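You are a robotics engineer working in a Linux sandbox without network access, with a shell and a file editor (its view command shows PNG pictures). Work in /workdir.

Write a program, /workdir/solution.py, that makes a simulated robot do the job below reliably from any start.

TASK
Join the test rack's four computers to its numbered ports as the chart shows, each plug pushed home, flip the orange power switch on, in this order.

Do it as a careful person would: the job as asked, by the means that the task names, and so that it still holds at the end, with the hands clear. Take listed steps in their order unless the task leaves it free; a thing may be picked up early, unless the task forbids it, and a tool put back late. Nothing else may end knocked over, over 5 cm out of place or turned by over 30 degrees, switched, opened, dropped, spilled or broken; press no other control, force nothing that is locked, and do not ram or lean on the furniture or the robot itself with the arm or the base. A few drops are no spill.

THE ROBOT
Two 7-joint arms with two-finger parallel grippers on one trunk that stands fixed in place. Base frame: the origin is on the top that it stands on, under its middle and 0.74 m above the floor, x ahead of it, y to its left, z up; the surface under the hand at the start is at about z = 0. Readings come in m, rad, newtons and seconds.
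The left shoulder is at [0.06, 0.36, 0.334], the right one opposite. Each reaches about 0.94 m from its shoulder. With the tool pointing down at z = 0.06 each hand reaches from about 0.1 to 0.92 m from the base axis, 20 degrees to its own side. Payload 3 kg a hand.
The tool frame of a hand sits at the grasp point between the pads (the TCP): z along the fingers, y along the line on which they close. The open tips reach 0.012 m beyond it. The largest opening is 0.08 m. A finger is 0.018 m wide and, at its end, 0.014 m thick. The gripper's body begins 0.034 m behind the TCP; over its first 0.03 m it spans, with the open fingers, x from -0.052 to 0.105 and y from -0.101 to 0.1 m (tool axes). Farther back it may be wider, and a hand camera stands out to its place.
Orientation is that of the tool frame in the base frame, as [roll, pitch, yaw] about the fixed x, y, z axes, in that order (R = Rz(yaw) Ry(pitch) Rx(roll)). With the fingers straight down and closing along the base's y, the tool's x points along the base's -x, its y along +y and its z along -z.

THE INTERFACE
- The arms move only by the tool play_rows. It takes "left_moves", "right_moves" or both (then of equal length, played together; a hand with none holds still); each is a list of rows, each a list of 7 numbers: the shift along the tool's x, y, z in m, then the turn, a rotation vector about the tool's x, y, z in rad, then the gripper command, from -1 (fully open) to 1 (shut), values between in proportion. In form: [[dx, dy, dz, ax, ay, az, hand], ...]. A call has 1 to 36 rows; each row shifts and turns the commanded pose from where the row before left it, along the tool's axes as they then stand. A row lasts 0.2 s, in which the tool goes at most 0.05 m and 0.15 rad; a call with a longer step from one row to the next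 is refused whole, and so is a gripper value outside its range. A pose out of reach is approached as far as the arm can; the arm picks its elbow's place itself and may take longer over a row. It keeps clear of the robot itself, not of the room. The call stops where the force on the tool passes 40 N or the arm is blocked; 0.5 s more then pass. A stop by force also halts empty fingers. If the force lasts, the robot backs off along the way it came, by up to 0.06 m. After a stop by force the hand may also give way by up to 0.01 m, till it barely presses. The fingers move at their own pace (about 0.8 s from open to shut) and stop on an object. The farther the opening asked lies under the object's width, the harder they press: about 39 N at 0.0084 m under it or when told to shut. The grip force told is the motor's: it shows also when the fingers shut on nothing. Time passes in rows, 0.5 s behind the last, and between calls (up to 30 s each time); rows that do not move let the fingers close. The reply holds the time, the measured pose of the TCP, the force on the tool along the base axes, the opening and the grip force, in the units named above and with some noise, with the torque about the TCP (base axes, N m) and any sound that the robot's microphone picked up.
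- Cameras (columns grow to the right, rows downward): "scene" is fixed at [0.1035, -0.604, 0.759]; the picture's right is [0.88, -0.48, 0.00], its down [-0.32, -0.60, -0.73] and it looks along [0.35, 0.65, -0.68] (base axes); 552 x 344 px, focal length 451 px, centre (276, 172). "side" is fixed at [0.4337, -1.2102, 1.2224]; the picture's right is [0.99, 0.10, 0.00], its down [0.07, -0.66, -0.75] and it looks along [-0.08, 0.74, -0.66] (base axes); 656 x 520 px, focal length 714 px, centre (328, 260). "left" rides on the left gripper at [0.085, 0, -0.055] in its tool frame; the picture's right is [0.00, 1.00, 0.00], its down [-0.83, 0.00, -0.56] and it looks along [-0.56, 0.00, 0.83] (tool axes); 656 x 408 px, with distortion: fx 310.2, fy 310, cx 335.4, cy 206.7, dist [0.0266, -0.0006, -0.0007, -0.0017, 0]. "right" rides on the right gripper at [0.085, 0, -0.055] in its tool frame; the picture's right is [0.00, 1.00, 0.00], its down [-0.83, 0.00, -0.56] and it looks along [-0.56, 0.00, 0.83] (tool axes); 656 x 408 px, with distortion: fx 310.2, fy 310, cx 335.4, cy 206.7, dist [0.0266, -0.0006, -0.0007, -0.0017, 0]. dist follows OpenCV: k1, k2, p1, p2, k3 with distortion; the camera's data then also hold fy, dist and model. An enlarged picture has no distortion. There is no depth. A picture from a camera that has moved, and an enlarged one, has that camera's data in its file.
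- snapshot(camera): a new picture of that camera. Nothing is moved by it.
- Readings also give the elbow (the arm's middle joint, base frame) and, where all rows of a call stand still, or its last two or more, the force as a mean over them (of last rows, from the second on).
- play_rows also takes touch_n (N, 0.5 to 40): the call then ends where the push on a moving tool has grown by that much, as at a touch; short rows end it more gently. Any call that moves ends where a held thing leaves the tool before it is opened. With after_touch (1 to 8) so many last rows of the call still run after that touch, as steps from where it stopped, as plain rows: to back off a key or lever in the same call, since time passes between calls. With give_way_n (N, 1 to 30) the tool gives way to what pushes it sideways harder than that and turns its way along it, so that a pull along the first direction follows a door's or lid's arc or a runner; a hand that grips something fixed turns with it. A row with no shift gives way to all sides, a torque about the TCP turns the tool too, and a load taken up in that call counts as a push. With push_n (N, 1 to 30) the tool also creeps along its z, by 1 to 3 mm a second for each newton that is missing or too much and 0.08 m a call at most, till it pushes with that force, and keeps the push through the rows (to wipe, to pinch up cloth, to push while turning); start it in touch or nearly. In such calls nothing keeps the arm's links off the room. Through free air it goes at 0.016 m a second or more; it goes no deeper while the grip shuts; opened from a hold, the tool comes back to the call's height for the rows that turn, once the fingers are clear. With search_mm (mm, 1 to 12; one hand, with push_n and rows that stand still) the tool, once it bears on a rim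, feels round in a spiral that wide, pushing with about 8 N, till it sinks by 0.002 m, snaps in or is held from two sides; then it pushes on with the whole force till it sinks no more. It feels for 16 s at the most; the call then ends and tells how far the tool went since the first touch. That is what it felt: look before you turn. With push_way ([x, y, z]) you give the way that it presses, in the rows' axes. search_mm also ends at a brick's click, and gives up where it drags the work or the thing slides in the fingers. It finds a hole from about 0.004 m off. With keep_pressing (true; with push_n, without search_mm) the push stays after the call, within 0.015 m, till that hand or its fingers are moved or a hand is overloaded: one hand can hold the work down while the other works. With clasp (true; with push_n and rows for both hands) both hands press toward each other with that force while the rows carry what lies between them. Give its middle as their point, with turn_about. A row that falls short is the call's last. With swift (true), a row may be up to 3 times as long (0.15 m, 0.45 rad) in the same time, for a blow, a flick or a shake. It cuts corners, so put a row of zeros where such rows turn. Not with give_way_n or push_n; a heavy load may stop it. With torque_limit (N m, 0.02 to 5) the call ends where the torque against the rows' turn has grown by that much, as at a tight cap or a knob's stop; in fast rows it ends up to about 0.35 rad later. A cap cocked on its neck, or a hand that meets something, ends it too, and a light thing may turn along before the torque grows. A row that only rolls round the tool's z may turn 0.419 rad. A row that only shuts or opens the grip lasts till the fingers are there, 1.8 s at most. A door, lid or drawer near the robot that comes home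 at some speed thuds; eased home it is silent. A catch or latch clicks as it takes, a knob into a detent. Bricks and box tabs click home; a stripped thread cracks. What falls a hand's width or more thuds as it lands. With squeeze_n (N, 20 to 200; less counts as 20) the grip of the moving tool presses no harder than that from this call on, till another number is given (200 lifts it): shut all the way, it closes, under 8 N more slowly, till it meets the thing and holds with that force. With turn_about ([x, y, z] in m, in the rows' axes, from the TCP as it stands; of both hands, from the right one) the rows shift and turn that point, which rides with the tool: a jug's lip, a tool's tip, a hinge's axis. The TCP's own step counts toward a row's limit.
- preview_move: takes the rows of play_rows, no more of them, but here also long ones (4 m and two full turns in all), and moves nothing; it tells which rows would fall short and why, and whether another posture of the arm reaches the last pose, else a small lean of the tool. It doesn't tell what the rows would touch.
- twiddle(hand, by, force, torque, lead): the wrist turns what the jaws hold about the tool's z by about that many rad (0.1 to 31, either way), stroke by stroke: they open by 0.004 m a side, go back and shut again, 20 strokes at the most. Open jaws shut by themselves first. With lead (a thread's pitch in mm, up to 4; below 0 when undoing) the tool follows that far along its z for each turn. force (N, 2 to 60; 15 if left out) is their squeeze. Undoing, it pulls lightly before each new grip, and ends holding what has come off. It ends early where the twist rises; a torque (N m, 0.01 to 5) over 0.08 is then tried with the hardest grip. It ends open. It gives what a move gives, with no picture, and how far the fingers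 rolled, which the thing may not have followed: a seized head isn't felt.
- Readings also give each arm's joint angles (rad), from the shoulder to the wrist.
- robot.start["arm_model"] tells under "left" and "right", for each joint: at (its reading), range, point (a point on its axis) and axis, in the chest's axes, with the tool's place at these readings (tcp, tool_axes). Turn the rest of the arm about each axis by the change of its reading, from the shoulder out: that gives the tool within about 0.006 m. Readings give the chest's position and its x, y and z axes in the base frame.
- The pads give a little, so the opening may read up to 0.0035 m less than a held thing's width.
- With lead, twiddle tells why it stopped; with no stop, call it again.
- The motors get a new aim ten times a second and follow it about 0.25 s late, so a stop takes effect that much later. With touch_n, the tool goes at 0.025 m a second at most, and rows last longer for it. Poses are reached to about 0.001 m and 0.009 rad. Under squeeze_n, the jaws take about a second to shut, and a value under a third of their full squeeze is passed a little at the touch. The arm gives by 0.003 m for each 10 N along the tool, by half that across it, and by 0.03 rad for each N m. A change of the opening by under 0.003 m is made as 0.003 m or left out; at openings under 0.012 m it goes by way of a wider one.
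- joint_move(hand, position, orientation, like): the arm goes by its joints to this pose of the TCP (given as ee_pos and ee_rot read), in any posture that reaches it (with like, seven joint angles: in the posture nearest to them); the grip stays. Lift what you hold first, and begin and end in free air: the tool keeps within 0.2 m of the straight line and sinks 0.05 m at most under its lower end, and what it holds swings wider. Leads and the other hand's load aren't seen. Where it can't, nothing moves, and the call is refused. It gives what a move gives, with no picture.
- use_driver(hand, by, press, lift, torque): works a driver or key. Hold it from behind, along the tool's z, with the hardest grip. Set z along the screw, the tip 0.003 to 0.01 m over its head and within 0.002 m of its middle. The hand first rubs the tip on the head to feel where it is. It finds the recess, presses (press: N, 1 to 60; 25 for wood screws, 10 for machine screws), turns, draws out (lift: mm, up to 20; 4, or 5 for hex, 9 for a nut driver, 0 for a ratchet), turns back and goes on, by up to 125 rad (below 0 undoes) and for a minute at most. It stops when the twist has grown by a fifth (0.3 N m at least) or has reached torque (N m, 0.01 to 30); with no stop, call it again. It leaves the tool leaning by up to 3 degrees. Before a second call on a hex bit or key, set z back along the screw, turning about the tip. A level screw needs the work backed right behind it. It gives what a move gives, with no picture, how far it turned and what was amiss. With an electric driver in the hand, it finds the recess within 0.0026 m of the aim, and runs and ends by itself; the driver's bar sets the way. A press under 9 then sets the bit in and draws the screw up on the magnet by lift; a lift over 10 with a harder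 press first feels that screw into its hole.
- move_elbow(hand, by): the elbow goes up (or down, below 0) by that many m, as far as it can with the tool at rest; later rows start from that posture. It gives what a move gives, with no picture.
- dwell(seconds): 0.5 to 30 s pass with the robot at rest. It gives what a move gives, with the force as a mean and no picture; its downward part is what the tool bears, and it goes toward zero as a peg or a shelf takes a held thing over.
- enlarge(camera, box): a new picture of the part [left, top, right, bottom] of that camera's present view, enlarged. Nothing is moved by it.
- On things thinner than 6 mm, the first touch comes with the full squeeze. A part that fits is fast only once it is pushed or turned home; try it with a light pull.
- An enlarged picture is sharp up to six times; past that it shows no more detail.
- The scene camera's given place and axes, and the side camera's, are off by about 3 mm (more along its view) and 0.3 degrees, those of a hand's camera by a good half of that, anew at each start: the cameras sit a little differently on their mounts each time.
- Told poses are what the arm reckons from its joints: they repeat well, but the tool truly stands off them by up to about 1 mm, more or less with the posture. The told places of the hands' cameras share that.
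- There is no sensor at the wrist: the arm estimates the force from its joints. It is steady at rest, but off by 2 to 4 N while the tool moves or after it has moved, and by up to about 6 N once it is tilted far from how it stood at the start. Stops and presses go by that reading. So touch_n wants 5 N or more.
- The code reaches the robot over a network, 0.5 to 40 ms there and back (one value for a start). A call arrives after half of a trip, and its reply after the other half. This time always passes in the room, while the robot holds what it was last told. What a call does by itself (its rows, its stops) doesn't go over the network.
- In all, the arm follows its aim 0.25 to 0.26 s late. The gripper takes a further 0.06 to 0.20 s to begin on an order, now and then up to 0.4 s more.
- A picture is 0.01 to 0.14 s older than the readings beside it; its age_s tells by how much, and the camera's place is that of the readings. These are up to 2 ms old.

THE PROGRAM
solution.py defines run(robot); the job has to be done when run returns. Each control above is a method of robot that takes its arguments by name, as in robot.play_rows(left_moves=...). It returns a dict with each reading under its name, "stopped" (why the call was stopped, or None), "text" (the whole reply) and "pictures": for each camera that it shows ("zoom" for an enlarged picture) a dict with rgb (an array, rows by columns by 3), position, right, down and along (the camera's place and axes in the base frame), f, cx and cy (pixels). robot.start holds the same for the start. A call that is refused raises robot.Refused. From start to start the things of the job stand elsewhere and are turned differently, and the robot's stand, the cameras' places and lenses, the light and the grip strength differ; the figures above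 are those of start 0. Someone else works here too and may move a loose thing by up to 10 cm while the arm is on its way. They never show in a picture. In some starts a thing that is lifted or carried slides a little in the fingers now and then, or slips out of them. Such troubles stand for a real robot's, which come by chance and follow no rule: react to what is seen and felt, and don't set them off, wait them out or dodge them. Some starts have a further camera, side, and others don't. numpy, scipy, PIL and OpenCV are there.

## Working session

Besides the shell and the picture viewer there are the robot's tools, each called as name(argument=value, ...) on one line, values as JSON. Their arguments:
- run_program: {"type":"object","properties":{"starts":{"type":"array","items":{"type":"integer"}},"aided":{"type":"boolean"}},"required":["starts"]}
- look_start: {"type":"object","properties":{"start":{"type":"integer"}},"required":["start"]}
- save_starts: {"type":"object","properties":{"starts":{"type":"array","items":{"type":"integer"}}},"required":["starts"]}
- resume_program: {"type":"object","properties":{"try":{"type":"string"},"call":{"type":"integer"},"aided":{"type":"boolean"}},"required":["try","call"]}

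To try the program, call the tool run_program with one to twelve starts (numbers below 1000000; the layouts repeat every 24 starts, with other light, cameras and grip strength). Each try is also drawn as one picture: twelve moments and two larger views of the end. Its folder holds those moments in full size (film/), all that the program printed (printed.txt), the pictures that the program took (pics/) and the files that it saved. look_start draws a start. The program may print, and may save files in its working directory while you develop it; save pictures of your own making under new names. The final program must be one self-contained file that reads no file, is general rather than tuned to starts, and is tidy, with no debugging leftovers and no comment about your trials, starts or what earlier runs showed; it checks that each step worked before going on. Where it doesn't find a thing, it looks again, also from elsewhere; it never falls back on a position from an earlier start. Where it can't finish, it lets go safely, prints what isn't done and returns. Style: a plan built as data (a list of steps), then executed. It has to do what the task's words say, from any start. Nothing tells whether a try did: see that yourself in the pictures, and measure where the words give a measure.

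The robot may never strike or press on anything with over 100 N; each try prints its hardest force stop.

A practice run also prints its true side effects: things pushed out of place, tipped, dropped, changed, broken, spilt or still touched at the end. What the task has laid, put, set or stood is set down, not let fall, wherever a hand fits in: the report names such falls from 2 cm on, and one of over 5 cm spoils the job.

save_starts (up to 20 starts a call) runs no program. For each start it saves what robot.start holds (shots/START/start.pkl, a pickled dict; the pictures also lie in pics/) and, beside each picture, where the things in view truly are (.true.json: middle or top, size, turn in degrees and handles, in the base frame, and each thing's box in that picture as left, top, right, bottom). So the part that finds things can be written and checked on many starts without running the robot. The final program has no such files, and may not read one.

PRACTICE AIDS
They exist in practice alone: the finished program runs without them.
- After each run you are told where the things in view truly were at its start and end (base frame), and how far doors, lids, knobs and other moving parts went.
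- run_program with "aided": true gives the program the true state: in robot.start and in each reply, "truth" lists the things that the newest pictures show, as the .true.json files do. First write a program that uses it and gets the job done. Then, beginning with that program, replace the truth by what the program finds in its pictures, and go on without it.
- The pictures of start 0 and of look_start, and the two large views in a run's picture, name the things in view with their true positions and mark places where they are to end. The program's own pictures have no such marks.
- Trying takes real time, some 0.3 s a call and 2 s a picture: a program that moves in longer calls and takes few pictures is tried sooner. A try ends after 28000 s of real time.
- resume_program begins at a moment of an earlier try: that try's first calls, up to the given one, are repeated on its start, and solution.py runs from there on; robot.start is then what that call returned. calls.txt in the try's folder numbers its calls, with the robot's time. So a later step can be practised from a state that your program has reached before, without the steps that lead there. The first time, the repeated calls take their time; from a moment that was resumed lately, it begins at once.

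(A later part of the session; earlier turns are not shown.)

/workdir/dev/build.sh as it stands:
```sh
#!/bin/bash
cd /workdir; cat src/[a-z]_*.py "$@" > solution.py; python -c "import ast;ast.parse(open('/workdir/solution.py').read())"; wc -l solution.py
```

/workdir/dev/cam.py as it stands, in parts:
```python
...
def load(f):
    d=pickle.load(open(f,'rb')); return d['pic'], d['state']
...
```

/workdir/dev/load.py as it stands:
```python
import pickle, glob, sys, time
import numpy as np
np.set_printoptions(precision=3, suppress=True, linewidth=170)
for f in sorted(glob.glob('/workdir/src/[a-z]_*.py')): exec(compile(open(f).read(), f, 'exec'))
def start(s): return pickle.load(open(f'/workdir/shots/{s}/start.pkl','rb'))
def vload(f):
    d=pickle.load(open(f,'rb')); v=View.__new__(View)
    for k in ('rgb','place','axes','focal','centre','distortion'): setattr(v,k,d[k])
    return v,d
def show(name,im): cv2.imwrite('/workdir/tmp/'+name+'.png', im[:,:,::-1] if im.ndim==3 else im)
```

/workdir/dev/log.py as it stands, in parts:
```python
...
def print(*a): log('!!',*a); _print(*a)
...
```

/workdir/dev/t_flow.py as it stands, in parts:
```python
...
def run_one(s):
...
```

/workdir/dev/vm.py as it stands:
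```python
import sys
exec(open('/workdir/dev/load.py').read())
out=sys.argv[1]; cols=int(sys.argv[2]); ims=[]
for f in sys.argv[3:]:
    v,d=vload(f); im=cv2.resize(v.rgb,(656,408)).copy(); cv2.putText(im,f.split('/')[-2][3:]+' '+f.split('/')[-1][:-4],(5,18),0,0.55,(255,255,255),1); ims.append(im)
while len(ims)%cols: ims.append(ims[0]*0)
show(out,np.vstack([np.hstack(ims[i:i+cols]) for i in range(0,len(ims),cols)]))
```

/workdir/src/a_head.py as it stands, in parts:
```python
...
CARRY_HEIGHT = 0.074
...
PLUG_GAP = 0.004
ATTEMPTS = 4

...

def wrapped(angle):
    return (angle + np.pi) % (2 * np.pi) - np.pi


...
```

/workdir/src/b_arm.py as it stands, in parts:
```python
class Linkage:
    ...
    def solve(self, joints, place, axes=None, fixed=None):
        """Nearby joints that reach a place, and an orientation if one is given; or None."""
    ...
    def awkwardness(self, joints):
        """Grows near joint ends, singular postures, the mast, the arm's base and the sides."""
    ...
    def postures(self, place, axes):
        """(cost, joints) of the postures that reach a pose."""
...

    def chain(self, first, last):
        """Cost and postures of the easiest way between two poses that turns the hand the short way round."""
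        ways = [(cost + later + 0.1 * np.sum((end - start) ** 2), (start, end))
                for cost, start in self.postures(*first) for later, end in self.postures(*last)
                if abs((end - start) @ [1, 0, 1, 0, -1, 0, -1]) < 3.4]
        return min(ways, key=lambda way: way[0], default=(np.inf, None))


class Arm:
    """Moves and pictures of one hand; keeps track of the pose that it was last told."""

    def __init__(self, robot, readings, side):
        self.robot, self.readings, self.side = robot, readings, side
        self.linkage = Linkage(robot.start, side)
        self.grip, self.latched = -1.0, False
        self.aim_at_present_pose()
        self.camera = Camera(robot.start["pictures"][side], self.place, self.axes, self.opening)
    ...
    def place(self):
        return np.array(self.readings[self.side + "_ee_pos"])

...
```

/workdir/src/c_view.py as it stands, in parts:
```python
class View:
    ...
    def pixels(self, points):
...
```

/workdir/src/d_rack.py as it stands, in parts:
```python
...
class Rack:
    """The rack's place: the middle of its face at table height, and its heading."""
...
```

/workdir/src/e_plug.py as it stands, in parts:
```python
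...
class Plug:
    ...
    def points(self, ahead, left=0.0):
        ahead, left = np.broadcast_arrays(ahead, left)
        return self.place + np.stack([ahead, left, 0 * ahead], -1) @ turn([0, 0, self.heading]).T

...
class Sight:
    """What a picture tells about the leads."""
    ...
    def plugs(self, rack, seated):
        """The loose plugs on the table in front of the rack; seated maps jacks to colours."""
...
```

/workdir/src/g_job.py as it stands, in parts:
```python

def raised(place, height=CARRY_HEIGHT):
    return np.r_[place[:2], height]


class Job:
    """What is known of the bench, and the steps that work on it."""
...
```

```bash
cd /workdir && cat > dev/t_det.py <<'EOF'
exec(open('/workdir/dev/load.py').read())
def truth_plugs(d):
    return [Plug(t['name'].split()[0],np.array(t['centre']),wrapped(np.radians((t['yaw'] or 0)+90)),t['tilt']) for t in (d['truth'] or []) if 'plug' in t['name']]
def overlay(v,P,col=(255,255,255)):
    im=v.rgb.copy()
    for p in P:
        cv2.polylines(im,[v.pixels(p.points([-.0175,-.01,.0235,.0235,-.01,-.0175],[.003,.007,.007,-.007,-.007,-.003])).round().astype(np.int32)],True,col)
    return im
if __name__=='__main__':
  for f in sys.argv[1:]:
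    v,d=vload(f); rack=Rack(*d['rack']); t=time.time(); P=Sight(v).plugs(rack,d['seated'] or {}); t=time.time()-t
    T=[p for p in truth_plugs(d) if p.place[2]<0.02]; out=[]
    for q in T:
        c=[p for p in P if p.colour==q.colour and np.linalg.norm((p.place-q.place)[:2])<0.012]
        if not c: out.append('MISS %s%s'%(q.colour[0],(q.place*1e3).round())); continue
        p=c[0]; P.remove(p); e=(p.place-q.place)[:2]*1e3; dh=np.degrees(wrapped(p.heading-q.heading))
        out.append('%s%.1f/%.0f/%.2f'%(q.colour[0],np.hypot(*e),dh,p.score))
    print(f.split('/')[-2][4:],f.split('/')[-1][:4],' '.join(out),['EXTRA %s%s %.2f'%(p.colour[0],(p.place*1e3).round(),p.score) for p in P] or '','%.1fs'%t)
EOF
python dev/t_det.py runs/014_start0/v0{06,10,15,18,21,24,27,30,33,36,41}_loose_plugs.pkl $(ls runs/014_start2/v*_loose_plugs.pkl | awk 'NR%9==1') $(ls runs/014_start14/v*_loose_plugs.pkl | awk 'NR%8==1')
```

```text
start0 v006 r0.4/-0/0.96 r0.2/1/0.96 y0.8/-0/0.97 y1.6/-1/0.97 g1.4/1/0.94 g1.5/0/0.94 b1.3/1/0.97 b1.6/1/0.97  0.4s
start0 v010 r2.0/0/0.95 r0.8/1/0.95 y0.6/1/0.89 y1.0/0/0.98 g2.0/0/0.93 g1.2/1/0.94 b1.5/1/0.97 b1.0/1/0.96  0.4s
start0 v015 r1.3/0/0.95 r0.7/1/0.95 y1.0/0/0.90 y0.8/-0/0.94 g1.8/0/0.94 g1.2/0/0.93 b1.0/-0/0.97 b0.8/1/0.96  0.4s
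start0 v018 r1.5/0/0.95 r0.6/0/0.96 y1.0/0/0.89 y1.1/1/0.94 g1.8/0/0.94 g1.2/1/0.94 b0.6/1/0.97  0.4s
start0 v021 r2.0/0/0.95 r0.8/0/0.95 y0.7/0/0.90 y0.5/1/0.94 g2.2/1/0.95 g3.3/0/0.78  0.4s
start0 v024 r1.0/-1/0.95 r0.5/1/0.95 y0.4/-1/0.89 y1.3/0/0.98 g1.7/0/0.94 g2.8/1/0.77  0.3s
start0 v027 r1.3/0/0.96 r1.3/0/0.96 y0.5/2/0.92 y2.0/0/0.98 g1.8/1/0.94 g1.9/0/0.77  0.4s
start0 v030 r1.0/0/0.95 r1.1/-1/0.96 y0.2/1/0.89 y1.5/0/0.99 g1.5/0/0.94 g2.7/1/0.77  0.3s
start0 v033 r1.0/0/0.96 r0.7/-1/0.95 y0.7/1/0.89 y2.0/0/0.98 g1.0/1/0.93 g2.0/1/0.77  0.3s
start0 v036 r2.1/-1/0.95 r1.7/0/0.95 y2.8/-0/0.89 y2.5/-7/0.94 g2.6/0/0.95 g3.1/0/0.77  0.3s
start0 v041 r1.9/0/0.95 r1.5/0/0.96 y1.1/2/0.98 y1.6/-0/0.97 g2.2/0/0.94 g3.4/0/0.78  0.3s
start2 v006 r0.5/-0/0.94 r1.3/1/0.93 y1.5/0/0.95 y2.3/0/0.97 g2.5/0/0.93 g2.2/0/0.90 b1.1/0/0.97 b1.1/0/0.97  0.4s
start2 v017 r1.8/0/0.93 r1.6/-1/0.94 y1.0/1/0.93 y1.1/-0/0.93 g2.7/-0/0.91 g2.0/1/0.91 b2.4/0/0.96 b1.6/-0/0.97  0.4s
start2 v044 r1.0/0/0.94 r1.1/-0/0.94 y0.7/1/0.96 y0.1/-0/0.97 g1.3/0/0.90 g2.2/0/0.92  0.3s
start2 v071 r0.9/0/0.94 r1.3/-0/0.94 y1.3/1/0.96 y0.4/-0/0.97 g1.0/0/0.89 g2.2/0/0.92  0.3s
start2 v098 r1.6/0/0.93 r0.9/-0/0.93 y1.1/-0/0.96 y0.3/0/0.97 g2.3/-0/0.91  0.3s
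start14 v006 r0.6/-1/0.97 r0.4/-1/0.97 y1.0/1/0.94 y1.2/2/0.94 g0.5/-1/0.96 g0.6/1/0.96 b1.2/-1/0.98 b0.3/-0/0.98  0.4s
start14 v014 r0.7/0/0.96 r0.6/-1/0.98 y1.0/-2/0.96 y1.6/3/0.95 g0.8/-1/0.96 g1.1/1/0.96 b1.2/-0/0.98 b0.7/-0/0.98  0.4s
start14 v024 r1.5/-1/0.96 r1.1/-0/0.97 y5.1/0/0.95 MISS y[396. 141.   6.] g0.7/0/0.96 g1.1/0/0.96 b1.5/-1/0.98 b0.7/-0/0.97 ['EXTRA y[357. 169.   6.] 0.80'] 0.4s
start14 v032 r1.3/0/0.97 r0.6/-0/0.97 y6.2/4/0.95 y1.3/-5/0.94 g0.8/-1/0.96 g1.1/0/0.96 b1.0/-1/0.98 b0.8/1/0.98  0.4s
start14 v042 r1.3/-1/0.97 r1.1/1/0.97 y3.7/1/0.95 y0.6/-6/0.95 g0.8/0/0.96 g1.5/0/0.96 b1.0/1/0.97  0.3s
start14 v052 MISS r[112. 111.   6.] r2.2/42/0.96 y4.4/3/0.95 y0.2/-7/0.95 g0.8/0/0.96 g1.1/0/0.95  0.3s
start14 v067 MISS r[112. 111.   6.] r2.8/49/0.94 y4.9/4/0.95 y1.7/-9/0.95 g0.8/-1/0.96 g1.2/0/0.96  0.3s
```

```bash
cd /workdir && python dev/t_flow.py 10 6 9 17 -v 2>&1 | cut -c1-200
```

```text
  take red [-0.154  0.018  0.006] -113.0 right Grasp(skew=0, tilt=0.05, roll=0, ahead=-0.003, opening=0.025, camera_ahead=False)
  stroke yellow [-0.151  0.071  0.006] [-0.069  0.029  0.   ] 1.6890183896760447
  stroke yellow [-0.116  0.044  0.006] [-0.076  0.015  0.   ] 1.612535696156793
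  take blue [-0.106 -0.139  0.006] 87.0 right Grasp(skew=0, tilt=0.05, roll=-0.12, ahead=-0.003, opening=0.025, camera_ahead=False)
make room: the arm finds no way to that pose
letting go: the arm finds no way to that pose
10 UNDONE (r) [y] [y] ((b)) calls 57 8s
  stroke yellow [-0.154  0.051  0.006] [-0.079  0.016  0.   ] 1.685951644414577
  stroke yellow [-0.045  0.024  0.006] [-0.012  0.002  0.   ] 3.485951644414577
  stroke yellow [-0.118  0.039  0.006] [-0.074  0.015  0.   ] 1.5659516444145771
  take blue [-0.129 -0.081  0.006] 103.0 right Grasp(skew=0, tilt=0.05, roll=0, ahead=-0.003, opening=0.025, camera_ahead=False)
  stroke blue [-0.118 -0.078  0.006] [-0.032 -0.007  0.   ] 0.7014460970132694
  take yellow [-0.118  0.039  0.006] -108.0 right Grasp(skew=0, tilt=0.05, roll=0, ahead=-0.003, opening=0.025, camera_ahead=True)
  take blue [-0.118 -0.078  0.006] 103.0 right Grasp(skew=0, tilt=0.05, roll=0, ahead=-0.003, opening=0.025, camera_ahead=False)
  take green [-0.177 -0.123  0.006] 111.0 right Grasp(skew=0, tilt=0.05, roll=0, ahead=-0.003, opening=0.025, camera_ahead=False)
  take red [-0.201  0.021  0.006] -64.0 right Grasp(skew=0, tilt=0.05, roll=0, ahead=-0.003, opening=0.025, camera_ahead=True)
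  take yellow [-0.154  0.051  0.006] -108.0 right Grasp(skew=0, tilt=0.05, roll=0, ahead=-0.003, opening=0.025, camera_ahead=True)
   !! line unreachable right [ 0.199 -0.127  0.074]
  take green [-0.218 -0.14   0.006] 111.0 right Grasp(skew=0, tilt=0.05, roll=0.12, ahead=-0.003, opening=0.025, camera_ahead=False)
   !! line unreachable right [ 0.199 -0.127  0.074]
   !! line unreachable right [ 0.175 -0.132  0.074]
  take blue [-0.244 -0.045  0.006] 103.0 right Grasp(skew=0, tilt=0.05, roll=0, ahead=-0.003, opening=0.025, camera_ahead=False)
   !! line unreachable right [ 0.175 -0.132  0.074]
  take green [-0.242 -0.144  0.006] 111.0 right Grasp(skew=0, tilt=0.05, roll=0.12, ahead=-0.003, opening=0.025, camera_ahead=False)
  take red [-0.24   0.002  0.006] -64.0 right Grasp(skew=0, tilt=0.05, roll=0, ahead=-0.003, opening=0.025, camera_ahead=True)
6 ok [y] [y^] [y] (b) [b] yr b g rr yr (g) b g rr calls 238 15s
   !! line unreachable right [ 0.292 -0.166  0.074]
  stroke blue [-0.142 -0.188  0.006] [-0.05  -0.021  0.   ] 1.2556914000756945
  stroke blue [-0.119 -0.146  0.006] [-0.066  0.     0.   ] 1.9408070965292525
  take yellow [-0.104  0.062  0.006] -111.0 right Grasp(skew=0, tilt=0.05, roll=0.12, ahead=-0.003, opening=0.025, camera_ahead=False)
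  stroke yellow [-0.119  0.058  0.006] [-0.056  0.011  0.   ] 1.234946556841442
  take yellow [-0.119  0.058  0.006] -111.0 right Grasp(skew=0, tilt=0.05, roll=0, ahead=-0.003, opening=0.025, camera_ahead=True)
  take blue [-0.119 -0.146  0.006] 118.0 right Grasp(skew=0, tilt=0.05, roll=0, ahead=-0.003, opening=0.025, camera_ahead=False)
  take green [-0.167 -0.075  0.006] 103.0 right Grasp(skew=0, tilt=0.05, roll=0, ahead=-0.003, opening=0.025, camera_ahead=False)
  take red [-0.17   0.029  0.006] -109.0 right Grasp(skew=0, tilt=0.25, roll=0, ahead=-0.003, opening=0.025, camera_ahead=True)
  take yellow [-0.223 -0.025  0.006] -111.0 right Grasp(skew=0, tilt=0.25, roll=0, ahead=-0.003, opening=0.025, camera_ahead=True)
  take green [-0.21  -0.086  0.006] 103.0 right Grasp(skew=0, tilt=0.05, roll=0, ahead=-0.003, opening=0.025, camera_ahead=False)
  take blue [-0.142 -0.188  0.006] 118.0 right Grasp(skew=0, tilt=0.05, roll=0, ahead=-0.003, opening=0.025, camera_ahead=False)
  take green [-0.216 -0.058  0.006] 103.0 right Grasp(skew=0, tilt=0.05, roll=0, ahead=-0.003, opening=0.025, camera_ahead=False)
  take red [-0.212  0.043  0.006] -109.0 right Grasp(skew=0, tilt=0.05, roll=0, ahead=-0.003, opening=0.025, camera_ahead=True)
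9 ok [b] [b] (y) [y] yr b g rr yr (g) b g rr calls 228 11s
  stroke blue [-0.147 -0.048  0.006] [-0.058  0.025  0.   ] 1.425184089857511
  stroke blue [-0.119 -0.082  0.006] [-0.072  0.     0.   ] 1.6968551745226057
  take yellow [-0.1    0.071  0.006] -83.0 right Grasp(skew=0, tilt=0.25, roll=0.12, ahead=-0.003, opening=0.025, camera_ahead=False)
  stroke yellow [-0.117  0.076  0.006] [-0.06  0.    0.  ] 1.221852399266194
  take yellow [-0.117  0.076  0.006] -84.0 right Grasp(skew=0, tilt=0.05, roll=0, ahead=-0.003, opening=0.025, camera_ahead=True)
  take blue [-0.119 -0.082  0.006] 69.0 right Grasp(skew=0, tilt=0.05, roll=0, ahead=-0.003, opening=0.025, camera_ahead=False)
   !! line unreachable right [ 0.193 -0.097  0.074]
  take green [-0.173 -0.11   0.006] 108.0 right Grasp(skew=0, tilt=0.05, roll=0, ahead=-0.003, opening=0.021, camera_ahead=False)
  take red [-0.149  0.043  0.006] -54.0 right Grasp(skew=0, tilt=0.05, roll=0, ahead=-0.003, opening=0.025, camera_ahead=False)
  take yellow [-0.189  0.073  0.006] -83.0 right Grasp(skew=0, tilt=0.05, roll=0, ahead=-0.003, opening=0.025, camera_ahead=True)
  take green [-0.209 -0.097  0.006] 104.0 right Grasp(skew=0, tilt=0.05, roll=0, ahead=-0.003, opening=0.025, camera_ahead=False)
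  take blue [-0.147 -0.048  0.006] 70.0 right Grasp(skew=0, tilt=0.05, roll=0, ahead=-0.003, opening=0.025, camera_ahead=False)
  take green [-0.218 -0.062  0.006] 104.0 right Grasp(skew=0, tilt=0.05, roll=0, ahead=-0.003, opening=0.025, camera_ahead=False)
  take red [-0.184  0.018  0.006] -53.0 right Grasp(skew=0, tilt=0.05, roll=0, ahead=-0.003, opening=0.025, camera_ahead=True)
17 ok [b] [b] (y) [y] yr b g r yr (g) b g rr calls 225 11s
```

```bash
cd /workdir && cat > tmp/dbg.py <<'EOF'
import sys
sys.argv=['x']
exec(open('/workdir/dev/t_flow.py').read())
tr=Arm.travel
def tr2(self,place,axes,room,slack=0.12,like=None):
    try: tr(self,place,axes,room,slack,like)
    except Trouble:
        print('from',self.place,self.joints,self.linkage.awkwardness(self.joints),'to',place,slack)
        for c,j in self.linkage.postures(place,axes): print('   ',round(c,2),j)
        print(self.linkage.low,self.linkage.high)
        raise
Arm.travel=tr2
run_one(10)
EOF
python tmp/dbg.py; python dev/vm.py a 2 runs/014_start14/v024_loose_plugs.pkl runs/014_start14/v052_loose_plugs.pkl
```

```text
from [ 0.308 -0.077  0.074] [ 1.407  0.156 -0.496  2.85   0.068  0.045 -0.669] 0.6645306075630334 to [ 0.201 -0.132  0.074] 0.015
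[-2.862 -1.728 -2.862  0.105 -2.862 -0.576 -3.648] [2.862 1.728 2.862 3.037 2.862 3.124 2.077]
make room: the arm finds no way to that pose
from [ 0.308 -0.077  0.074] [ 1.407  0.156 -0.496  2.85   0.068  0.045 -0.669] 0.6645306075630334 to [ 0.201 -0.132  0.074] 0.015
[-2.862 -1.728 -2.862  0.105 -2.862 -0.576 -3.648] [2.862 1.728 2.862 3.037 2.862 3.124 2.077]
letting go: the arm finds no way to that pose
10 UNDONE (r) [y] [y] ((b)) calls 57 7s
```

View /workdir/tmp/a.png

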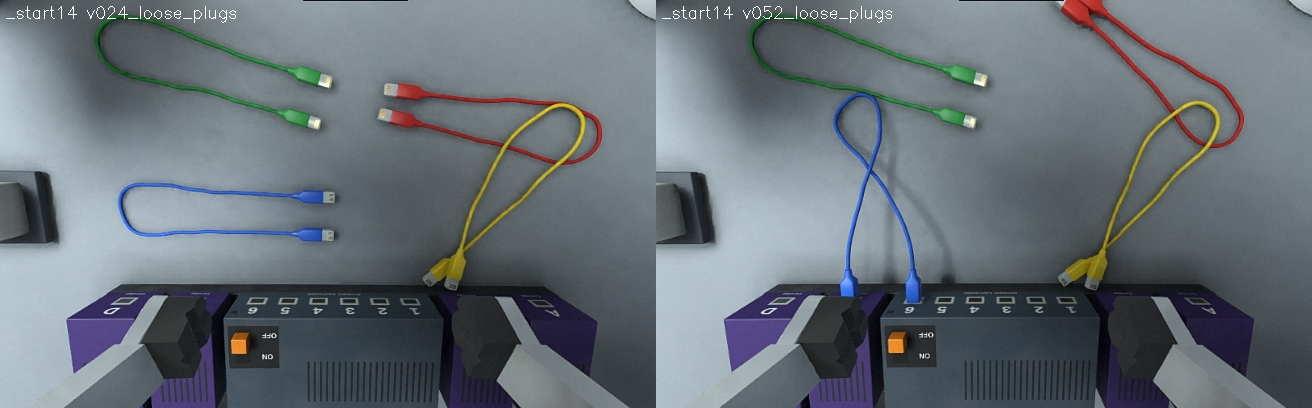

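```bash
cd /workdir && python - <<'EOF'
import re
p='src/b_arm.py'; s=open(p).read()
old=s[s.index("    def chain(self, first, last):"):s.index("class Arm:")]
new='''    def approaches(self, place, axes):
        """(cost, joints) of the postures over a pose from which the tool can go down to it."""
        ways = [(cost, joints, self.solve(joints, place, axes, fixed=4))
                for cost, joints in self.postures(raised(place), axes)]
        return [(max(cost, self.awkwardness(low)), joints) for cost, joints, low in ways if low is not None]

    def chain(self, first, last):
        """Cost and postures of the easiest way between two poses that turns the hand the short way round."""
        ways = [(cost + later + 0.1 * np.sum((end - start) ** 2), (start, end))
                for (cost, start), (later, end) in product(self.approaches(*first), self.approaches(*last))
                if abs((end - start) @ [1, 0, 1, 0, -1, 0, -1]) < 3.4]
        return min(ways, key=lambda way: way[0], default=(np.inf, None))


'''
s=s.replace(old,new); open(p,'w').write(s)
p='src/g_job.py'; s=open(p).read()
s=s.replace('''def raised(place, height=CARRY_HEIGHT):
    return np.r_[place[:2], height]


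''','')
open(p,'w').write(s)
p='src/a_head.py'; s=open(p).read()
s=s.replace('''def wrapped(angle):''','''def raised(place):
    return np.r_[place[:2], CARRY_HEIGHT]


def wrapped(angle):''').replace("ATTEMPTS = 4","ATTEMPTS = 3")
open(p,'w').write(s)
EOF
export OMP_NUM_THREADS=1 OPENBLAS_NUM_THREADS=1; (timeout 550 python dev/t_flow.py 10 6 9 > tmp/f1.txt 2>&1 &  timeout 550 python dev/t_flow.py 17 18 12 > tmp/f2.txt 2>&1; wait); cat tmp/f1.txt tmp/f2.txt; dev/build.sh dev/log.py
```

```text
10 ok (r) [y] [y] (bL) [b] yr b g rr yr (g) bLr g rr calls 246 22s
6 ok [y] [y^] [y] (b) [b] yr b g rr yr (gL) b gLr rr calls 241 27s
9 ok [b] [b] (y) [y] yr b g rr yr (g) b g rr calls 225 18s
   !! line unreachable right [ 0.193 -0.097  0.074]
17 ok [b] [b] (y) [y] yr b g rr yr (g) b g rr calls 225 21s
18 ok (b) [b] yr b g rr (rr) yr (g) b g rr calls 222 23s
12 ok [b] [b] (y) [y] yr b g rr (r) yr b g rr calls 226 27s
1363 solution.py
```

run_program(starts=[0,14,4], aided=true)

```text
start 0: the program ran to its end; ended at 153 s after 103 calls; force stops 0; side effects: none; picture: runs/017_start0/film.png
truly, at the start (base frame, m): red patch lead middle [0.223, 0.264, 0.003]; red plug middle [0.197, 0.14, 0.006], turned 176.0 degrees; red plug middle [0.24, 0.135, 0.006], turned 179.0 degrees; yellow patch lead middle [0.282, 0.273, 0.004]; yellow plug middle [0.336, 0.154, 0.006], turned -146.0 degrees; yellow plug middle [0.37, 0.183, 0.006], turned -150.0 degrees; green patch lead middle [0.185, -0.142, 0.003]; green plug middle [0.184, -0.013, 0.006], turned -9.0 degrees; green plug middle [0.227, -0.021, 0.006], turned -9.0 degrees; blue patch lead middle [0.27, -0.153, 0.003]; blue plug middle [0.297, -0.027, 0.006], turned -22.0 degrees; blue plug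 middle [0.338, -0.044, 0.006], turned -22.0 degrees; orange power switch middle [0.436, -0.021, 0.089], slid to 0.0 (shut 0.0, open 0.016); patch chart middle [0.644, -0.033, 0.187], turned -91.0 degrees; air station hood middle [0.325, -0.32, 0.032], turned -90.0 degrees; scrap tray middle [0.44, -0.412, 0.011], turned -90.0 degrees
truly, at the end (base frame, m): red patch lead middle [0.226, 0.264, 0.004]; red plug middle [0.197, 0.14, 0.006], turned 177.0 degrees; red plug middle [0.24, 0.135, 0.006], turned 178.0 degrees; yellow patch lead middle [0.276, 0.262, 0.015]; yellow plug middle [0.277, 0.132, 0.006], turned -165.0 degrees; yellow plug middle [0.404, 0.211, 0.048], turned -90.0 degrees; green patch lead middle [0.185, -0.142, 0.003]; green plug middle [0.184, -0.013, 0.006], turned -9.0 degrees; green plug middle [0.227, -0.021, 0.006], turned -9.0 degrees; blue patch lead middle [0.246, -0.123, 0.004]; blue plug middle [0.293, 0.004, 0.006], turned -24.0 degrees; blue plug middle [0.3, -0.023, 0.006], turned -10.0 degrees; orange power switch middle [0.436, -0.021, 0.089], slid to 0.0 (shut 0.0, open 0.016)
truly, parts that move: orange power switch slides from 0 (shut) to 16 (open) mm: 0 at the start, 0 to 0 on the way, 0 at the end
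plug the blue lead into its computer: the blue plug is not where it was seen
plug the blue lead into its computer: the blue plug is not where it was seen
plug the blue lead into its computer: the fingers cannot get at a blue plug
Not done: plug the blue lead into its computer; plug the green lead into its computer; plug the red lead into its computer; plug the yellow lead into its port; plug the blue lead into its port; plug the green lead into its port; plug the red lead into its port; check the plugs; switch on
END 1 seated, t=153

start 14: the program ran to its end; ended at 439 s after 292 calls; force stops 0; side effects: none; picture: runs/017_start14/film.png
truly, at the start (base frame, m): red patch lead middle [0.235, 0.212, 0.003]; red plug middle [0.198, 0.09, 0.006], turned 173.0 degrees; red plug middle [0.241, 0.084, 0.006], turned 173.0 degrees; yellow patch lead middle [0.371, 0.265, 0.003]; yellow plug middle [0.347, 0.139, 0.006], turned 179.0 degrees; yellow plug middle [0.391, 0.138, 0.006], turned 179.0 degrees; green patch lead middle [0.171, -0.139, 0.003]; green plug middle [0.183, -0.012, 0.006], turned -15.0 degrees; green plug middle [0.225, -0.024, 0.006], turned -16.0 degrees; blue patch lead middle [0.329, -0.135, 0.003]; blue plug middle [0.31, -0.008, 0.006], turned -1.0 degrees; blue plug middle [0.354, -0.01, 0.006], turned -2.0 degrees; orange power switch middle [0.436, -0.071, 0.089], slid to 0.0 (shut 0.0, open 0.016); patch chart middle [0.627, -0.085, 0.187], turned -97.0 degrees
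truly, at the end (base frame, m): red patch lead middle [0.299, 0.099, 0.031]; red plug middle [0.404, -0.033, 0.048], turned -90.0 degrees; red plug middle [0.404, 0.231, 0.048], turned -90.0 degrees; yellow patch lead middle [0.283, 0.14, 0.024]; yellow plug middle [0.404, 0.095, 0.048], turned -90.0 degrees; yellow plug middle [0.404, 0.161, 0.048], turned -90.0 degrees; green patch lead middle [0.293, -0.085, 0.029]; green plug middle [0.405, 0.031, 0.048], turned -90.0 degrees; green plug middle [0.404, -0.201, 0.048], turned -90.0 degrees; blue patch lead middle [0.281, -0.1, 0.024]; blue plug middle [0.404, -0.065, 0.048], turned -90.0 degrees; blue plug middle [0.404, -0.131, 0.048], turned -90.0 degrees; orange power switch middle [0.452, -0.071, 0.089], slid to 0.016 (shut 0.0, open 0.016)
truly, parts that move: orange power switch slides from 0 (shut) to 16 (open) mm: 0 at the start, 0 to 16 on the way, 16 at the end
END 8 seated, t=439

start 4: the program ran to its end; ended at 286 s after 178 calls; force stops 0; side effects: none; picture: runs/017_start4/film.png
truly, at the start (base frame, m): red patch lead middle [0.283, 0.244, 0.003]; red plug middle [0.217, 0.134, 0.006], turned 159.0 degrees; red plug middle [0.258, 0.118, 0.006], turned 159.0 degrees; yellow patch lead middle [0.371, 0.264, 0.003]; yellow plug middle [0.335, 0.141, 0.006], turned 174.0 degrees; yellow plug middle [0.379, 0.136, 0.006], turned 174.0 degrees; green patch lead middle [0.352, -0.208, 0.008]; green plug middle [0.34, -0.097, 0.006], turned -5.0 degrees; green plug middle [0.384, -0.101, 0.006], turned -5.0 degrees; blue patch lead middle [0.301, -0.118, 0.003]; blue plug middle [0.287, 0.009, 0.006], turned -3.0 degrees; blue plug middle [0.331, 0.007, 0.006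], turned -3.0 degrees; orange power switch middle [0.436, -0.021, 0.089], slid to 0.0 (shut 0.0, open 0.016); patch chart middle [0.616, 0.089, 0.187], turned -89.0 degrees; air station hood middle [0.325, -0.32, 0.032], turned -90.0 degrees
truly, at the end (base frame, m): red patch lead middle [0.265, 0.246, 0.003]; red plug middle [0.217, 0.134, 0.006], turned 161.0 degrees; red plug middle [0.228, 0.123, 0.006], turned 155.0 degrees; yellow patch lead middle [0.336, 0.288, 0.013]; yellow plug middle [0.266, 0.175, 0.006], turned 153.0 degrees; yellow plug middle [0.404, 0.211, 0.049], turned -90.0 degrees; green patch lead middle [0.256, -0.208, 0.006]; green plug middle [0.198, -0.102, 0.006], turned 14.0 degrees; green plug middle [0.297, -0.086, 0.006], turned -7.0 degrees; blue patch lead middle [0.25, -0.115, 0.003]; blue plug middle [0.277, 0.007, 0.006], turned -21.0 degrees; blue plug middle [0.292, 0.006, 0.006], turned -15.0 degrees; orange power switch middle [0.436, -0.021, 0.089], slid to 0.0 (shut 0.0, open 0.016)
truly, parts that move: orange power switch slides from 0 (shut) to 16 (open) mm: 0 at the start, 0 to 0 on the way, 0 at the end
make room: the fingers cannot get at a red plug
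make room: the fingers cannot get at a red plug
plug the blue lead into its computer: the fingers cannot get at a blue plug
plug the blue lead into its computer: something is in the fingers' way at the blue plug
plug the blue lead into its computer: the fingers cannot get at a blue plug
Not done: plug the blue lead into its computer; plug the green lead into its computer; plug the red lead into its computer; plug the yellow lead into its port; plug the blue lead into its port; plug the green lead into its port; plug the red lead into its port; check the plugs; switch on
END 1 seated, t=286
```

```bash
cd /workdir && cut -c1-230 runs/017_start0/log.txt
```

```text
> get_ready
  2 r play_ 439.3 -210.9 349.7 F 3 -1 1 w80.0  
  3 l play_ 439.4 293.6 393.6 F 1 1 -0 w80.0  
  4 l joint 449.7 360.7 499.9 F 0 1 1 w80.0 [0.0, -0.5, -0.0, 2.2, 0.0, 1.5, -0.0] 
> locate_rack
  6 r joint 290.1 49.7 169.8 F -0 -3 -1 w80.0 [-0.1, 0.1, 1.2, 2.5, -0.6, 0.5, 1.6] 
  PIC v000_locate_rack b(338,-44,6|68,90) b(297,-27,6|68,90) g(227,-21,6|81,90) g(184,-13,6|81,90) r(240,135,6|-91,90) r(197,140,6|-94,90) y(370,183,6|-60,90) y(336,154,6|-56,90)
< find_rack Rack(416.1,66.7,0.0000)
  11 r joint 316.0 206.8 125.4 F -0 -2 -1 w80.0 [1.3, 0.5, -0.1, 2.0, -0.3, 0.6, 1.4] 
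  PIC v001_locate_rack b(338,-44,6|68,90) b(297,-27,6|68,90) g(227,-21,6|81,90) g(184,-13,6|81,90) r(240,135,6|-91,90) r(197,140,6|-94,90) y(370,183,6|-60,90) y(336,154,6|-56,90)
  14 r joint 316.2 -73.8 124.9 F -0 -0 2 w80.0 [-0.0, -0.1, 0.8, 2.8, -0.6, 0.2, 1.4] 
  PIC v002_locate_rack b(338,-44,6|68,90) b(297,-27,6|68,90) g(227,-21,6|81,90) g(184,-13,6|81,90) r(240,135,6|-91,90) r(197,140,6|-94,90) y(370,183,6|-60,90) y(336,154,6|-56,90)
  15 r joint 275.7 66.7 200.0 F 1 -2 -0 w80.0 [0.0, -0.1, 1.1, 2.5, -0.3, 0.6, 1.4] 
  PIC v003_locate_rack b(338,-44,6|68,90) b(297,-27,6|68,90) g(227,-21,6|81,90) g(184,-13,6|81,90) r(240,135,6|-91,90) r(197,140,6|-94,90) y(370,183,6|-60,90) y(336,154,6|-56,90)
< fit_rack Rack(414.2,65.3,0.0023)
> read_wiring
  16 r joint 288.6 64.8 170.3 F -0 -1 1 w80.0 [0.2, 0.1, 0.9, 2.5, -0.6, 0.5, 1.6] 
  PIC v004_read_wiring b(338,-44,6|68,90) b(297,-27,6|68,90) g(227,-21,6|81,90) g(184,-13,6|81,90) r(240,135,6|-91,90) r(197,140,6|-94,90) y(370,183,6|-60,90) y(336,154,6|-56,90)
  PIC v005_read_wiring b(338,-44,6|68,90) b(297,-27,6|68,90) g(227,-21,6|81,90) g(184,-13,6|81,90) r(240,135,6|-91,90) r(197,140,6|-94,90) y(370,183,6|-60,90) y(336,154,6|-56,90)
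  PIC v006_read_wiring b(338,-44,6|68,90) b(297,-27,6|68,90) g(227,-21,6|81,90) g(184,-13,6|81,90) r(240,135,6|-91,90) r(197,140,6|-94,90) y(370,183,6|-60,90) y(336,154,6|-56,90)
  18 r joint 358.5 25.0 450.3 F 0 -3 1 w80.0 [0.3, -0.5, 0.6, 2.2, -0.0, 1.1, 0.9] 
  PIC v007_read_wiring b(338,-44,6|68,90) b(297,-27,6|68,90) g(227,-21,6|81,90) g(184,-13,6|81,90) r(240,135,6|-91,90) r(197,140,6|-94,90) y(370,183,6|-60,90) y(336,154,6|-56,90)
< read_chart {'red': (0, 6), 'yellow': (1, 2), 'green': (9, 4), 'blue': (
> make_room
  20 r joint 314.1 65.5 269.8 F 4 -2 0 w80.0 [0.3, 0.1, 0.6, 2.1, 0.3, 1.2, 0.8] 
  PIC v008_loose_plugs b(338,-44,6|68,90) b(297,-27,6|68,90) g(227,-21,6|81,90) g(184,-13,6|81,90) r(240,135,6|-91,90) r(197,140,6|-94,90) y(370,183,6|-60,90) y(336,154,6|-56,90)
< loose_plugs [y(370,182|-61|0.97) b(339,-45|69|0.96) y(336,153|-56|0.96) b(298,-29|67|0.97) r(241,134|-91|0.96) g(228,-22|81|0.94) r(198,139|-94|0.96) g(184,-15|81|0.95)]
> shift y(370,182|-61|0.97)
< carry False
> shift y(336,153|-56|0.96) . [y(370,182|-61|0.97)]
< carry False
> draw_back S(1.5 [345. 172.  21.]->[303. 143.  18.] top0) .
  24 r play_ 314.3 65.2 270.0 F 4 -2 0 w0.0  
  27 r joint 327.9 160.1 74.1 F 1 -4 -0 w0.0 [1.5, 0.5, -0.3, 2.2, -0.0, 0.1, 0.6] 
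  28 r play_ 344.1 171.1 35.1 F 1 -3 2 w0.0  
  30 r play_ 345.1 171.5 21.0 F -0 -3 3 w0.0  
  33 r play_ 303.3 142.4 17.4 F 2 -2 1 w0.0  
  34 r play_ 306.4 145.0 22.2 F 2 -2 -0 w0.0  
  35 r play_ 306.0 145.1 73.6 F 1 -1 -2 w0.0  
  38 r joint 314.5 65.2 270.7 F 1 0 -2 w0.0 [0.2, 0.1, 0.7, 2.1, 0.3, 1.2, 0.8] 
  39 r play_ 314.5 65.3 269.6 F 1 -1 -0 w80.0  
  PIC v009_loose_plugs b(338,-44,6|68,90) b(297,-27,6|68,90) g(227,-21,6|81,90) g(184,-13,6|81,90) r(240,135,6|-91,90) r(197,140,6|-94,90) y(370,183,6|-60,90) y(290,130,6|-77,90)
< loose_plugs [y(370,182|-61|0.97) b(339,-45|69|0.96) b(298,-29|67|0.97) y(291,129|-76|0.93) r(241,134|-91|0.96) g(228,-22|81|0.94) r(198,138|-93|0.95) g(185,-14|81|0.94)]
> shift y(370,182|-61|0.97)
< carry False
> draw_back S(2.0 [395. 184.  22.]->[311. 183.  18.] top0) .
  42 r play_ 314.5 65.3 269.6 F 1 -0 -0 w0.0  
  45 r joint 375.0 184.4 73.8 F 0 -4 -1 w0.0 [1.5, 0.6, -0.4, 2.0, -0.6, 0.4, 1.7] 
  46 r play_ 395.0 183.5 35.3 F -0 -3 2 w0.0  
  48 r play_ 394.9 183.9 21.0 F 0 -2 1 w0.0  
  52 r play_ 311.3 183.2 18.0 F 2 -1 0 w0.0  
  53 r play_ 314.9 183.5 21.0 F 1 -2 1 w0.0  
  54 r play_ 314.4 183.5 73.7 F 2 -2 -2 w0.0  
  56 r joint 314.3 64.8 270.5 F 1 -0 -1 w0.0 [0.2, 0.1, 0.7, 2.1, 0.3, 1.2, 0.8] 
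  58 r play_ 314.4 65.0 270.1 F 1 -1 -1 w79.7  
  PIC v010_loose_plugs b(338,-44,6|68,90) b(297,-27,6|68,90) g(227,-21,6|81,90) g(184,-13,6|81,90) r(240,135,6|-91,90) r(197,140,6|-93,90) y(300,154,6|-85,90) y(289,131,6|-77,90)
< loose_plugs [b(338,-45|69|0.96) y(301,153|-86|0.91) b(298,-29|67|0.97) y(290,130|-76|0.89) r(241,134|-91|0.96) g(228,-22|81|0.94) r(198,138|-93|0.95) g(184,-15|81|0.94)]
> shift b(338,-45|69|0.96)
< carry False
> shift b(298,-29|67|0.97) . [b(338,-45|69|0.96)]
> take b(298,-29|67|0.97) right [. .] G(sk0.0 t0.05 r0.00 a-3 o25)
  61 r play_ 314.4 65.0 270.1 F 1 -1 -1 w25.1  
  64 r joint 296.2 -31.7 74.2 F 0 -2 0 w25.1 [0.8, 0.2, 0.1, 2.7, -0.0, 0.2, -0.2] 
  PIC v011_take b(338,-44,6|68,90) b(297,-27,6|68,90) g(227,-21,6|81,90) g(184,-13,6|81,90) r(240,135,6|-91,90) r(197,140,6|-93,90) y(300,154,6|-85,90) y(289,131,6|-77,90)
  65 r play_ 294.9 -29.5 46.8 F -1 -1 -0 w25.1  
  66 r play_ 295.4 -30.2 30.0 F 1 -0 2 w25.1  
  67 r play_ 295.0 -29.4 16.3 F 1 -2 2 w25.1  
  68 r play_ 295.1 -29.3 16.3 F 1 -2 2 w13.1  
  70 r play_ 295.1 -29.6 74.2 F 2 -2 0 w13.1  
> let_go
  71 r play_ 295.1 -29.6 73.9 F 2 -2 0 w13.1  
  72 r joint 290.7 3.1 73.6 F 2 -4 1 w13.1 [0.9, 0.2, 0.1, 2.7, -0.1, 0.2, -0.1] 
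  73 r play_ 291.2 2.4 38.4 F 0 -2 1 w13.1  
  75 r play_ 291.0 2.7 16.2 F 1 -1 2 w13.1  TOUCH
  76 r play_ 291.0 2.7 16.1 F 1 -1 2 w21.1  
  78 r play_ 291.2 2.6 73.7 F 0 -1 -2 w21.1  
< carry True
  80 r joint 313.8 65.2 270.3 F 2 -1 -1 w21.1 [0.2, 0.1, 0.7, 2.1, 0.3, 1.2, 0.8] 
  81 r play_ 313.8 65.2 270.2 F 2 -1 -1 w79.7  
  PIC v012_loose_plugs b(339,-43,6|67,90) b(293,5,6|67,90) g(227,-21,6|81,90) g(184,-13,6|81,90) r(240,135,6|-91,90) r(197,140,6|-93,90) y(300,154,6|-85,90) y(289,131,6|-77,90)
< loose_plugs [b(339,-44|67|0.96) y(301,153|-84|0.91) b(294,4|66|0.97) y(290,132|-78|0.89) r(240,134|-92|0.95) g(228,-22|81|0.94) r(198,139|-93|0.95) g(184,-15|81|0.95)]
> shift b(339,-44|67|0.96)
< carry False
> draw_back S(1.1 [365. -46.  20.]->[313. -46.  18.] top0) .
  84 r play_ 313.8 65.2 270.2 F 1 -1 -1 w0.0  
  86 r joint 344.8 -46.3 74.0 F 2 -1 2 w0.0 [0.9, 0.2, -0.1, 2.7, -0.3, 0.2, 1.1] 
  88 r play_ 364.8 -46.1 33.8 F -1 -2 0 w0.0  
  90 r play_ 364.5 -46.2 20.2 F 2 -2 2 w0.0  
  93 r play_ 312.5 -46.4 18.2 F 1 -1 0 w0.0  
  93 r play_ 316.8 -45.7 22.4 F 0 -2 -1 w0.0  
  94 r play_ 316.4 -46.5 74.5 F 2 -3 -2 w0.0  
  97 r joint 313.6 65.2 270.1 F 3 -2 -2 w0.0 [0.2, 0.1, 0.7, 2.1, 0.3, 1.2, 0.8] 
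  98 r play_ 314.1 65.0 270.0 F 2 -3 -1 w80.0  
  PIC v013_loose_plugs b(300,-23,6|80,90) b(293,4,6|66,90) g(227,-21,6|81,90) g(184,-13,6|81,90) r(240,135,6|-91,90) r(197,140,6|-93,90) y(300,154,6|-85,90) y(289,131,6|-77,90)
< loose_plugs [y(301,153|-84|0.90) b(301,-24|80|0.96) b(294,3|65|0.98) y(289,131|-78|0.90) r(240,134|-91|0.96) g(228,-22|81|0.95) r(198,138|-94|0.95) g(184,-15|81|0.94)]
> plug_in yellow 1
  100 r joint 314.1 65.0 270.0 F 2 -3 -2 w80.0 [0.2, 0.1, 0.7, 2.1, 0.3, 1.2, 0.8] 
  PIC v014_loose_plugs b(300,-23,6|80,90) b(293,4,6|66,90) g(227,-21,6|81,90) g(184,-13,6|81,90) r(240,135,6|-91,90) r(197,140,6|-93,90) y(300,154,6|-85,90) y(289,131,6|-77,90)
< loose_plugs [b(301,-25|80|0.95) y(301,153|-86|0.90) b(294,3|65|0.98) y(290,131|-76|0.89) r(240,134|-91|0.95) g(228,-22|81|0.95) r(198,138|-94|0.95) g(184,-15|81|0.95)]
> take y(301,153|-86|0.90) right [. .] G(sk-0.4 t0.05 r0.00 a-7 o33 REV)
  102 r play_ 314.1 65.0 270.0 F 2 -3 -2 w32.6  
  104 r joint 300.1 160.7 74.0 F 2 -3 1 w32.6 [1.1, 0.5, -0.0, 2.1, -0.0, 0.6, -0.1] 
  PIC v015_take b(300,-23,6|80,90) b(293,4,6|66,90) g(227,-21,6|81,90) g(184,-13,6|81,90) r(240,135,6|-91,90) r(197,140,6|-93,90) y(300,154,6|-85,90) y(289,131,6|-77,90)
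  105 r play_ 299.3 161.3 46.6 F 1 -0 1 w32.6  
  106 r play_ 299.5 161.1 30.3 F 1 -2 2 w32.6  
  108 r play_ 299.8 161.8 17.1 F 2 -2 4 w32.6  
  109 r play_ 299.6 161.4 16.8 F 0 -2 3 w13.1  
  110 r play_ 299.6 160.8 73.6 F 2 0 -1 w13.1  
  114 r joint 351.8 210.7 73.6 F 0 -2 -0 w13.1 [0.9, 0.7, 0.3, 1.9, -0.3, 0.6, -1.8] 
  114 r play_ 352.1 211.2 59.1 F 0 -3 3 w13.1  
  115 r play_ 352.1 211.1 59.2 F -0 -3 3 w13.1  
  PIC v016_plug_in b(300,-23,6|80,90) b(293,4,6|66,90) g(227,-21,6|81,90) g(184,-13,6|81,90) r(240,135,6|-92,90) r(197,140,6|-93,90) y(365,211,48|-1,95) y(276,138,6|-80,90)
< held_plug [[0.3646 0.2102 0.0482] rot[-0.017 -0.14   0.001]]
> insert yellow 1 [0.3646 0.2102 0.0482] rot[-0.017 -0.14   0.001]
  116 r play_ 359.7 211.6 61.1 F 0 -2 0 w13.1  
  117 r play_ 374.4 211.6 60.7 F -0 -2 0 w13.1  
  119 r play_ 383.2 211.7 61.2 F -3 -1 0 w13.1  
  122 r play_ 394.7 211.8 60.9 F -1 -1 -2 w13.1  STOP stopped in row 3 (right hand): it sank and bears again, or is held from two sides; the commanded pose is now t the right tool went since the first touch: [0.01, -0.0001, -0.000
  123 r play_ 394.6 211.9 61.7 F 0 -2 -1 w18.1  
  125 r play_ 394.6 212.2 83.6 F 2 -4 -0 w18.1  
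  126 r play_ 370.0 212.7 89.0 F 2 -2 1 w18.1  
> plug_in blue 8
  130 r joint 314.8 65.1 270.1 F 2 0 0 w18.1 [0.2, 0.1, 0.7, 2.1, 0.3, 1.2, 0.8] 
  131 r play_ 314.8 65.0 270.1 F 2 0 -0 w80.0  
  PIC v017_loose_plugs b(300,-23,6|80,90) b(293,4,6|66,90) g(227,-21,6|81,90) g(184,-13,6|81,90) r(240,135,6|-92,90) r(197,140,6|-93,90) y(404,211,48|0,89) y(277,132,6|-75,90)
< loose_plugs [b(301,-24|80|0.96) b(294,3|64|0.98) y(278,132|-75|0.91) r(241,134|-91|0.97) g(228,-22|81|0.95) r(198,138|-94|0.96) g(184,-15|81|0.95)]
> take b(301,-24|80|0.96) right [. .] G(sk0.2 t0.05 r0.00 a-7 o29)
  133 r play_ 314.8 65.0 270.1 F 2 0 0 w29.5  
  136 r joint 299.6 -32.1 73.9 F 2 -2 0 w29.5 [0.7, 0.2, 0.2, 2.7, -0.0, 0.2, -0.7] 
  PIC v018_take b(300,-23,6|80,90) b(293,4,6|66,90) g(227,-21,6|81,90) g(184,-13,6|81,90) r(240,135,6|-92,90) r(197,140,6|-93,90) y(404,211,48|0,89) y(277,132,6|-75,90)
!! plug the blue lead into its computer: the blue plug is not where it was seen
> let_go
> plug_in blue 8
  139 r joint 314.1 65.0 270.4 F 1 -0 -2 w29.5 [0.3, 0.1, 0.6, 2.1, 0.3, 1.2, 0.8] 
  140 r play_ 314.2 64.7 270.3 F 0 0 -2 w80.0  
  PIC v019_loose_plugs b(300,-23,6|80,90) b(293,4,6|66,90) g(227,-21,6|81,90) g(184,-13,6|81,90) r(240,135,6|-92,90) r(197,140,6|-93,90) y(404,211,48|0,89) y(277,132,6|-75,90)
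< loose_plugs [b(301,-24|79|0.95) b(294,3|65|0.98) y(278,131|-75|0.90) r(241,134|-92|0.96) g(228,-22|81|0.93) r(198,138|-93|0.96) g(184,-15|80|0.95)]
> take b(301,-24|79|0.95) right [. .] G(sk0.2 t0.05 r0.00 a-7 o29)
  142 r play_ 314.2 64.7 270.2 F 1 0 -1 w29.5  
  144 r joint 300.1 -31.6 74.0 F 2 -0 -1 w29.5 [0.7, 0.2, 0.2, 2.7, -0.0, 0.2, -0.6] 
  PIC v020_take b(300,-23,6|80,90) b(293,4,6|66,90) g(227,-21,6|81,90) g(184,-13,6|81,90) r(240,135,6|-92,90) r(197,140,6|-93,90) y(404,211,48|0,89) y(277,132,6|-75,90)
!! plug the blue lead into its computer: the blue plug is not where it was seen
> let_go
> plug_in blue 8
  147 r joint 314.4 64.9 269.6 F -0 -0 -1 w29.5 [0.2, 0.1, 0.7, 2.1, 0.3, 1.2, 0.8] 
  149 r play_ 314.5 64.8 269.6 F 0 -1 -1 w80.0  
  PIC v021_loose_plugs b(300,-23,6|80,90) b(293,4,6|66,90) g(227,-21,6|81,90) g(184,-13,6|81,90) r(240,135,6|-92,90) r(197,140,6|-93,90) y(404,211,48|0,89) y(277,132,6|-75,90)
< loose_plugs [b(301,-24|80|0.95) b(294,3|64|0.98) y(278,131|-75|0.91) r(241,134|-92|0.96) g(228,-22|81|0.93) r(198,138|-94|0.96) g(185,-15|81|0.94)]
> shift b(301,-24|80|0.95) .
< carry False
> shift b(294,3|64|0.98) . [b(301,-24|80|0.95)]
< carry False
!! plug the blue lead into its computer: the fingers cannot get at a blue plug
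> let_go
  153 r joint 450.8 -359.6 500.2 F 0 -2 0 w80.0 [-0.0, -0.5, 0.0, 2.2, 0.0, 1.5, -0.0] 
!! Not done: plug the blue lead into its computer; plug the green lead into its computer; plug the red lead into its computer; plug the yellow lead into its port; plug the blue lead into its port; plug the green lead into its port
END {1: 'yellow'}
```

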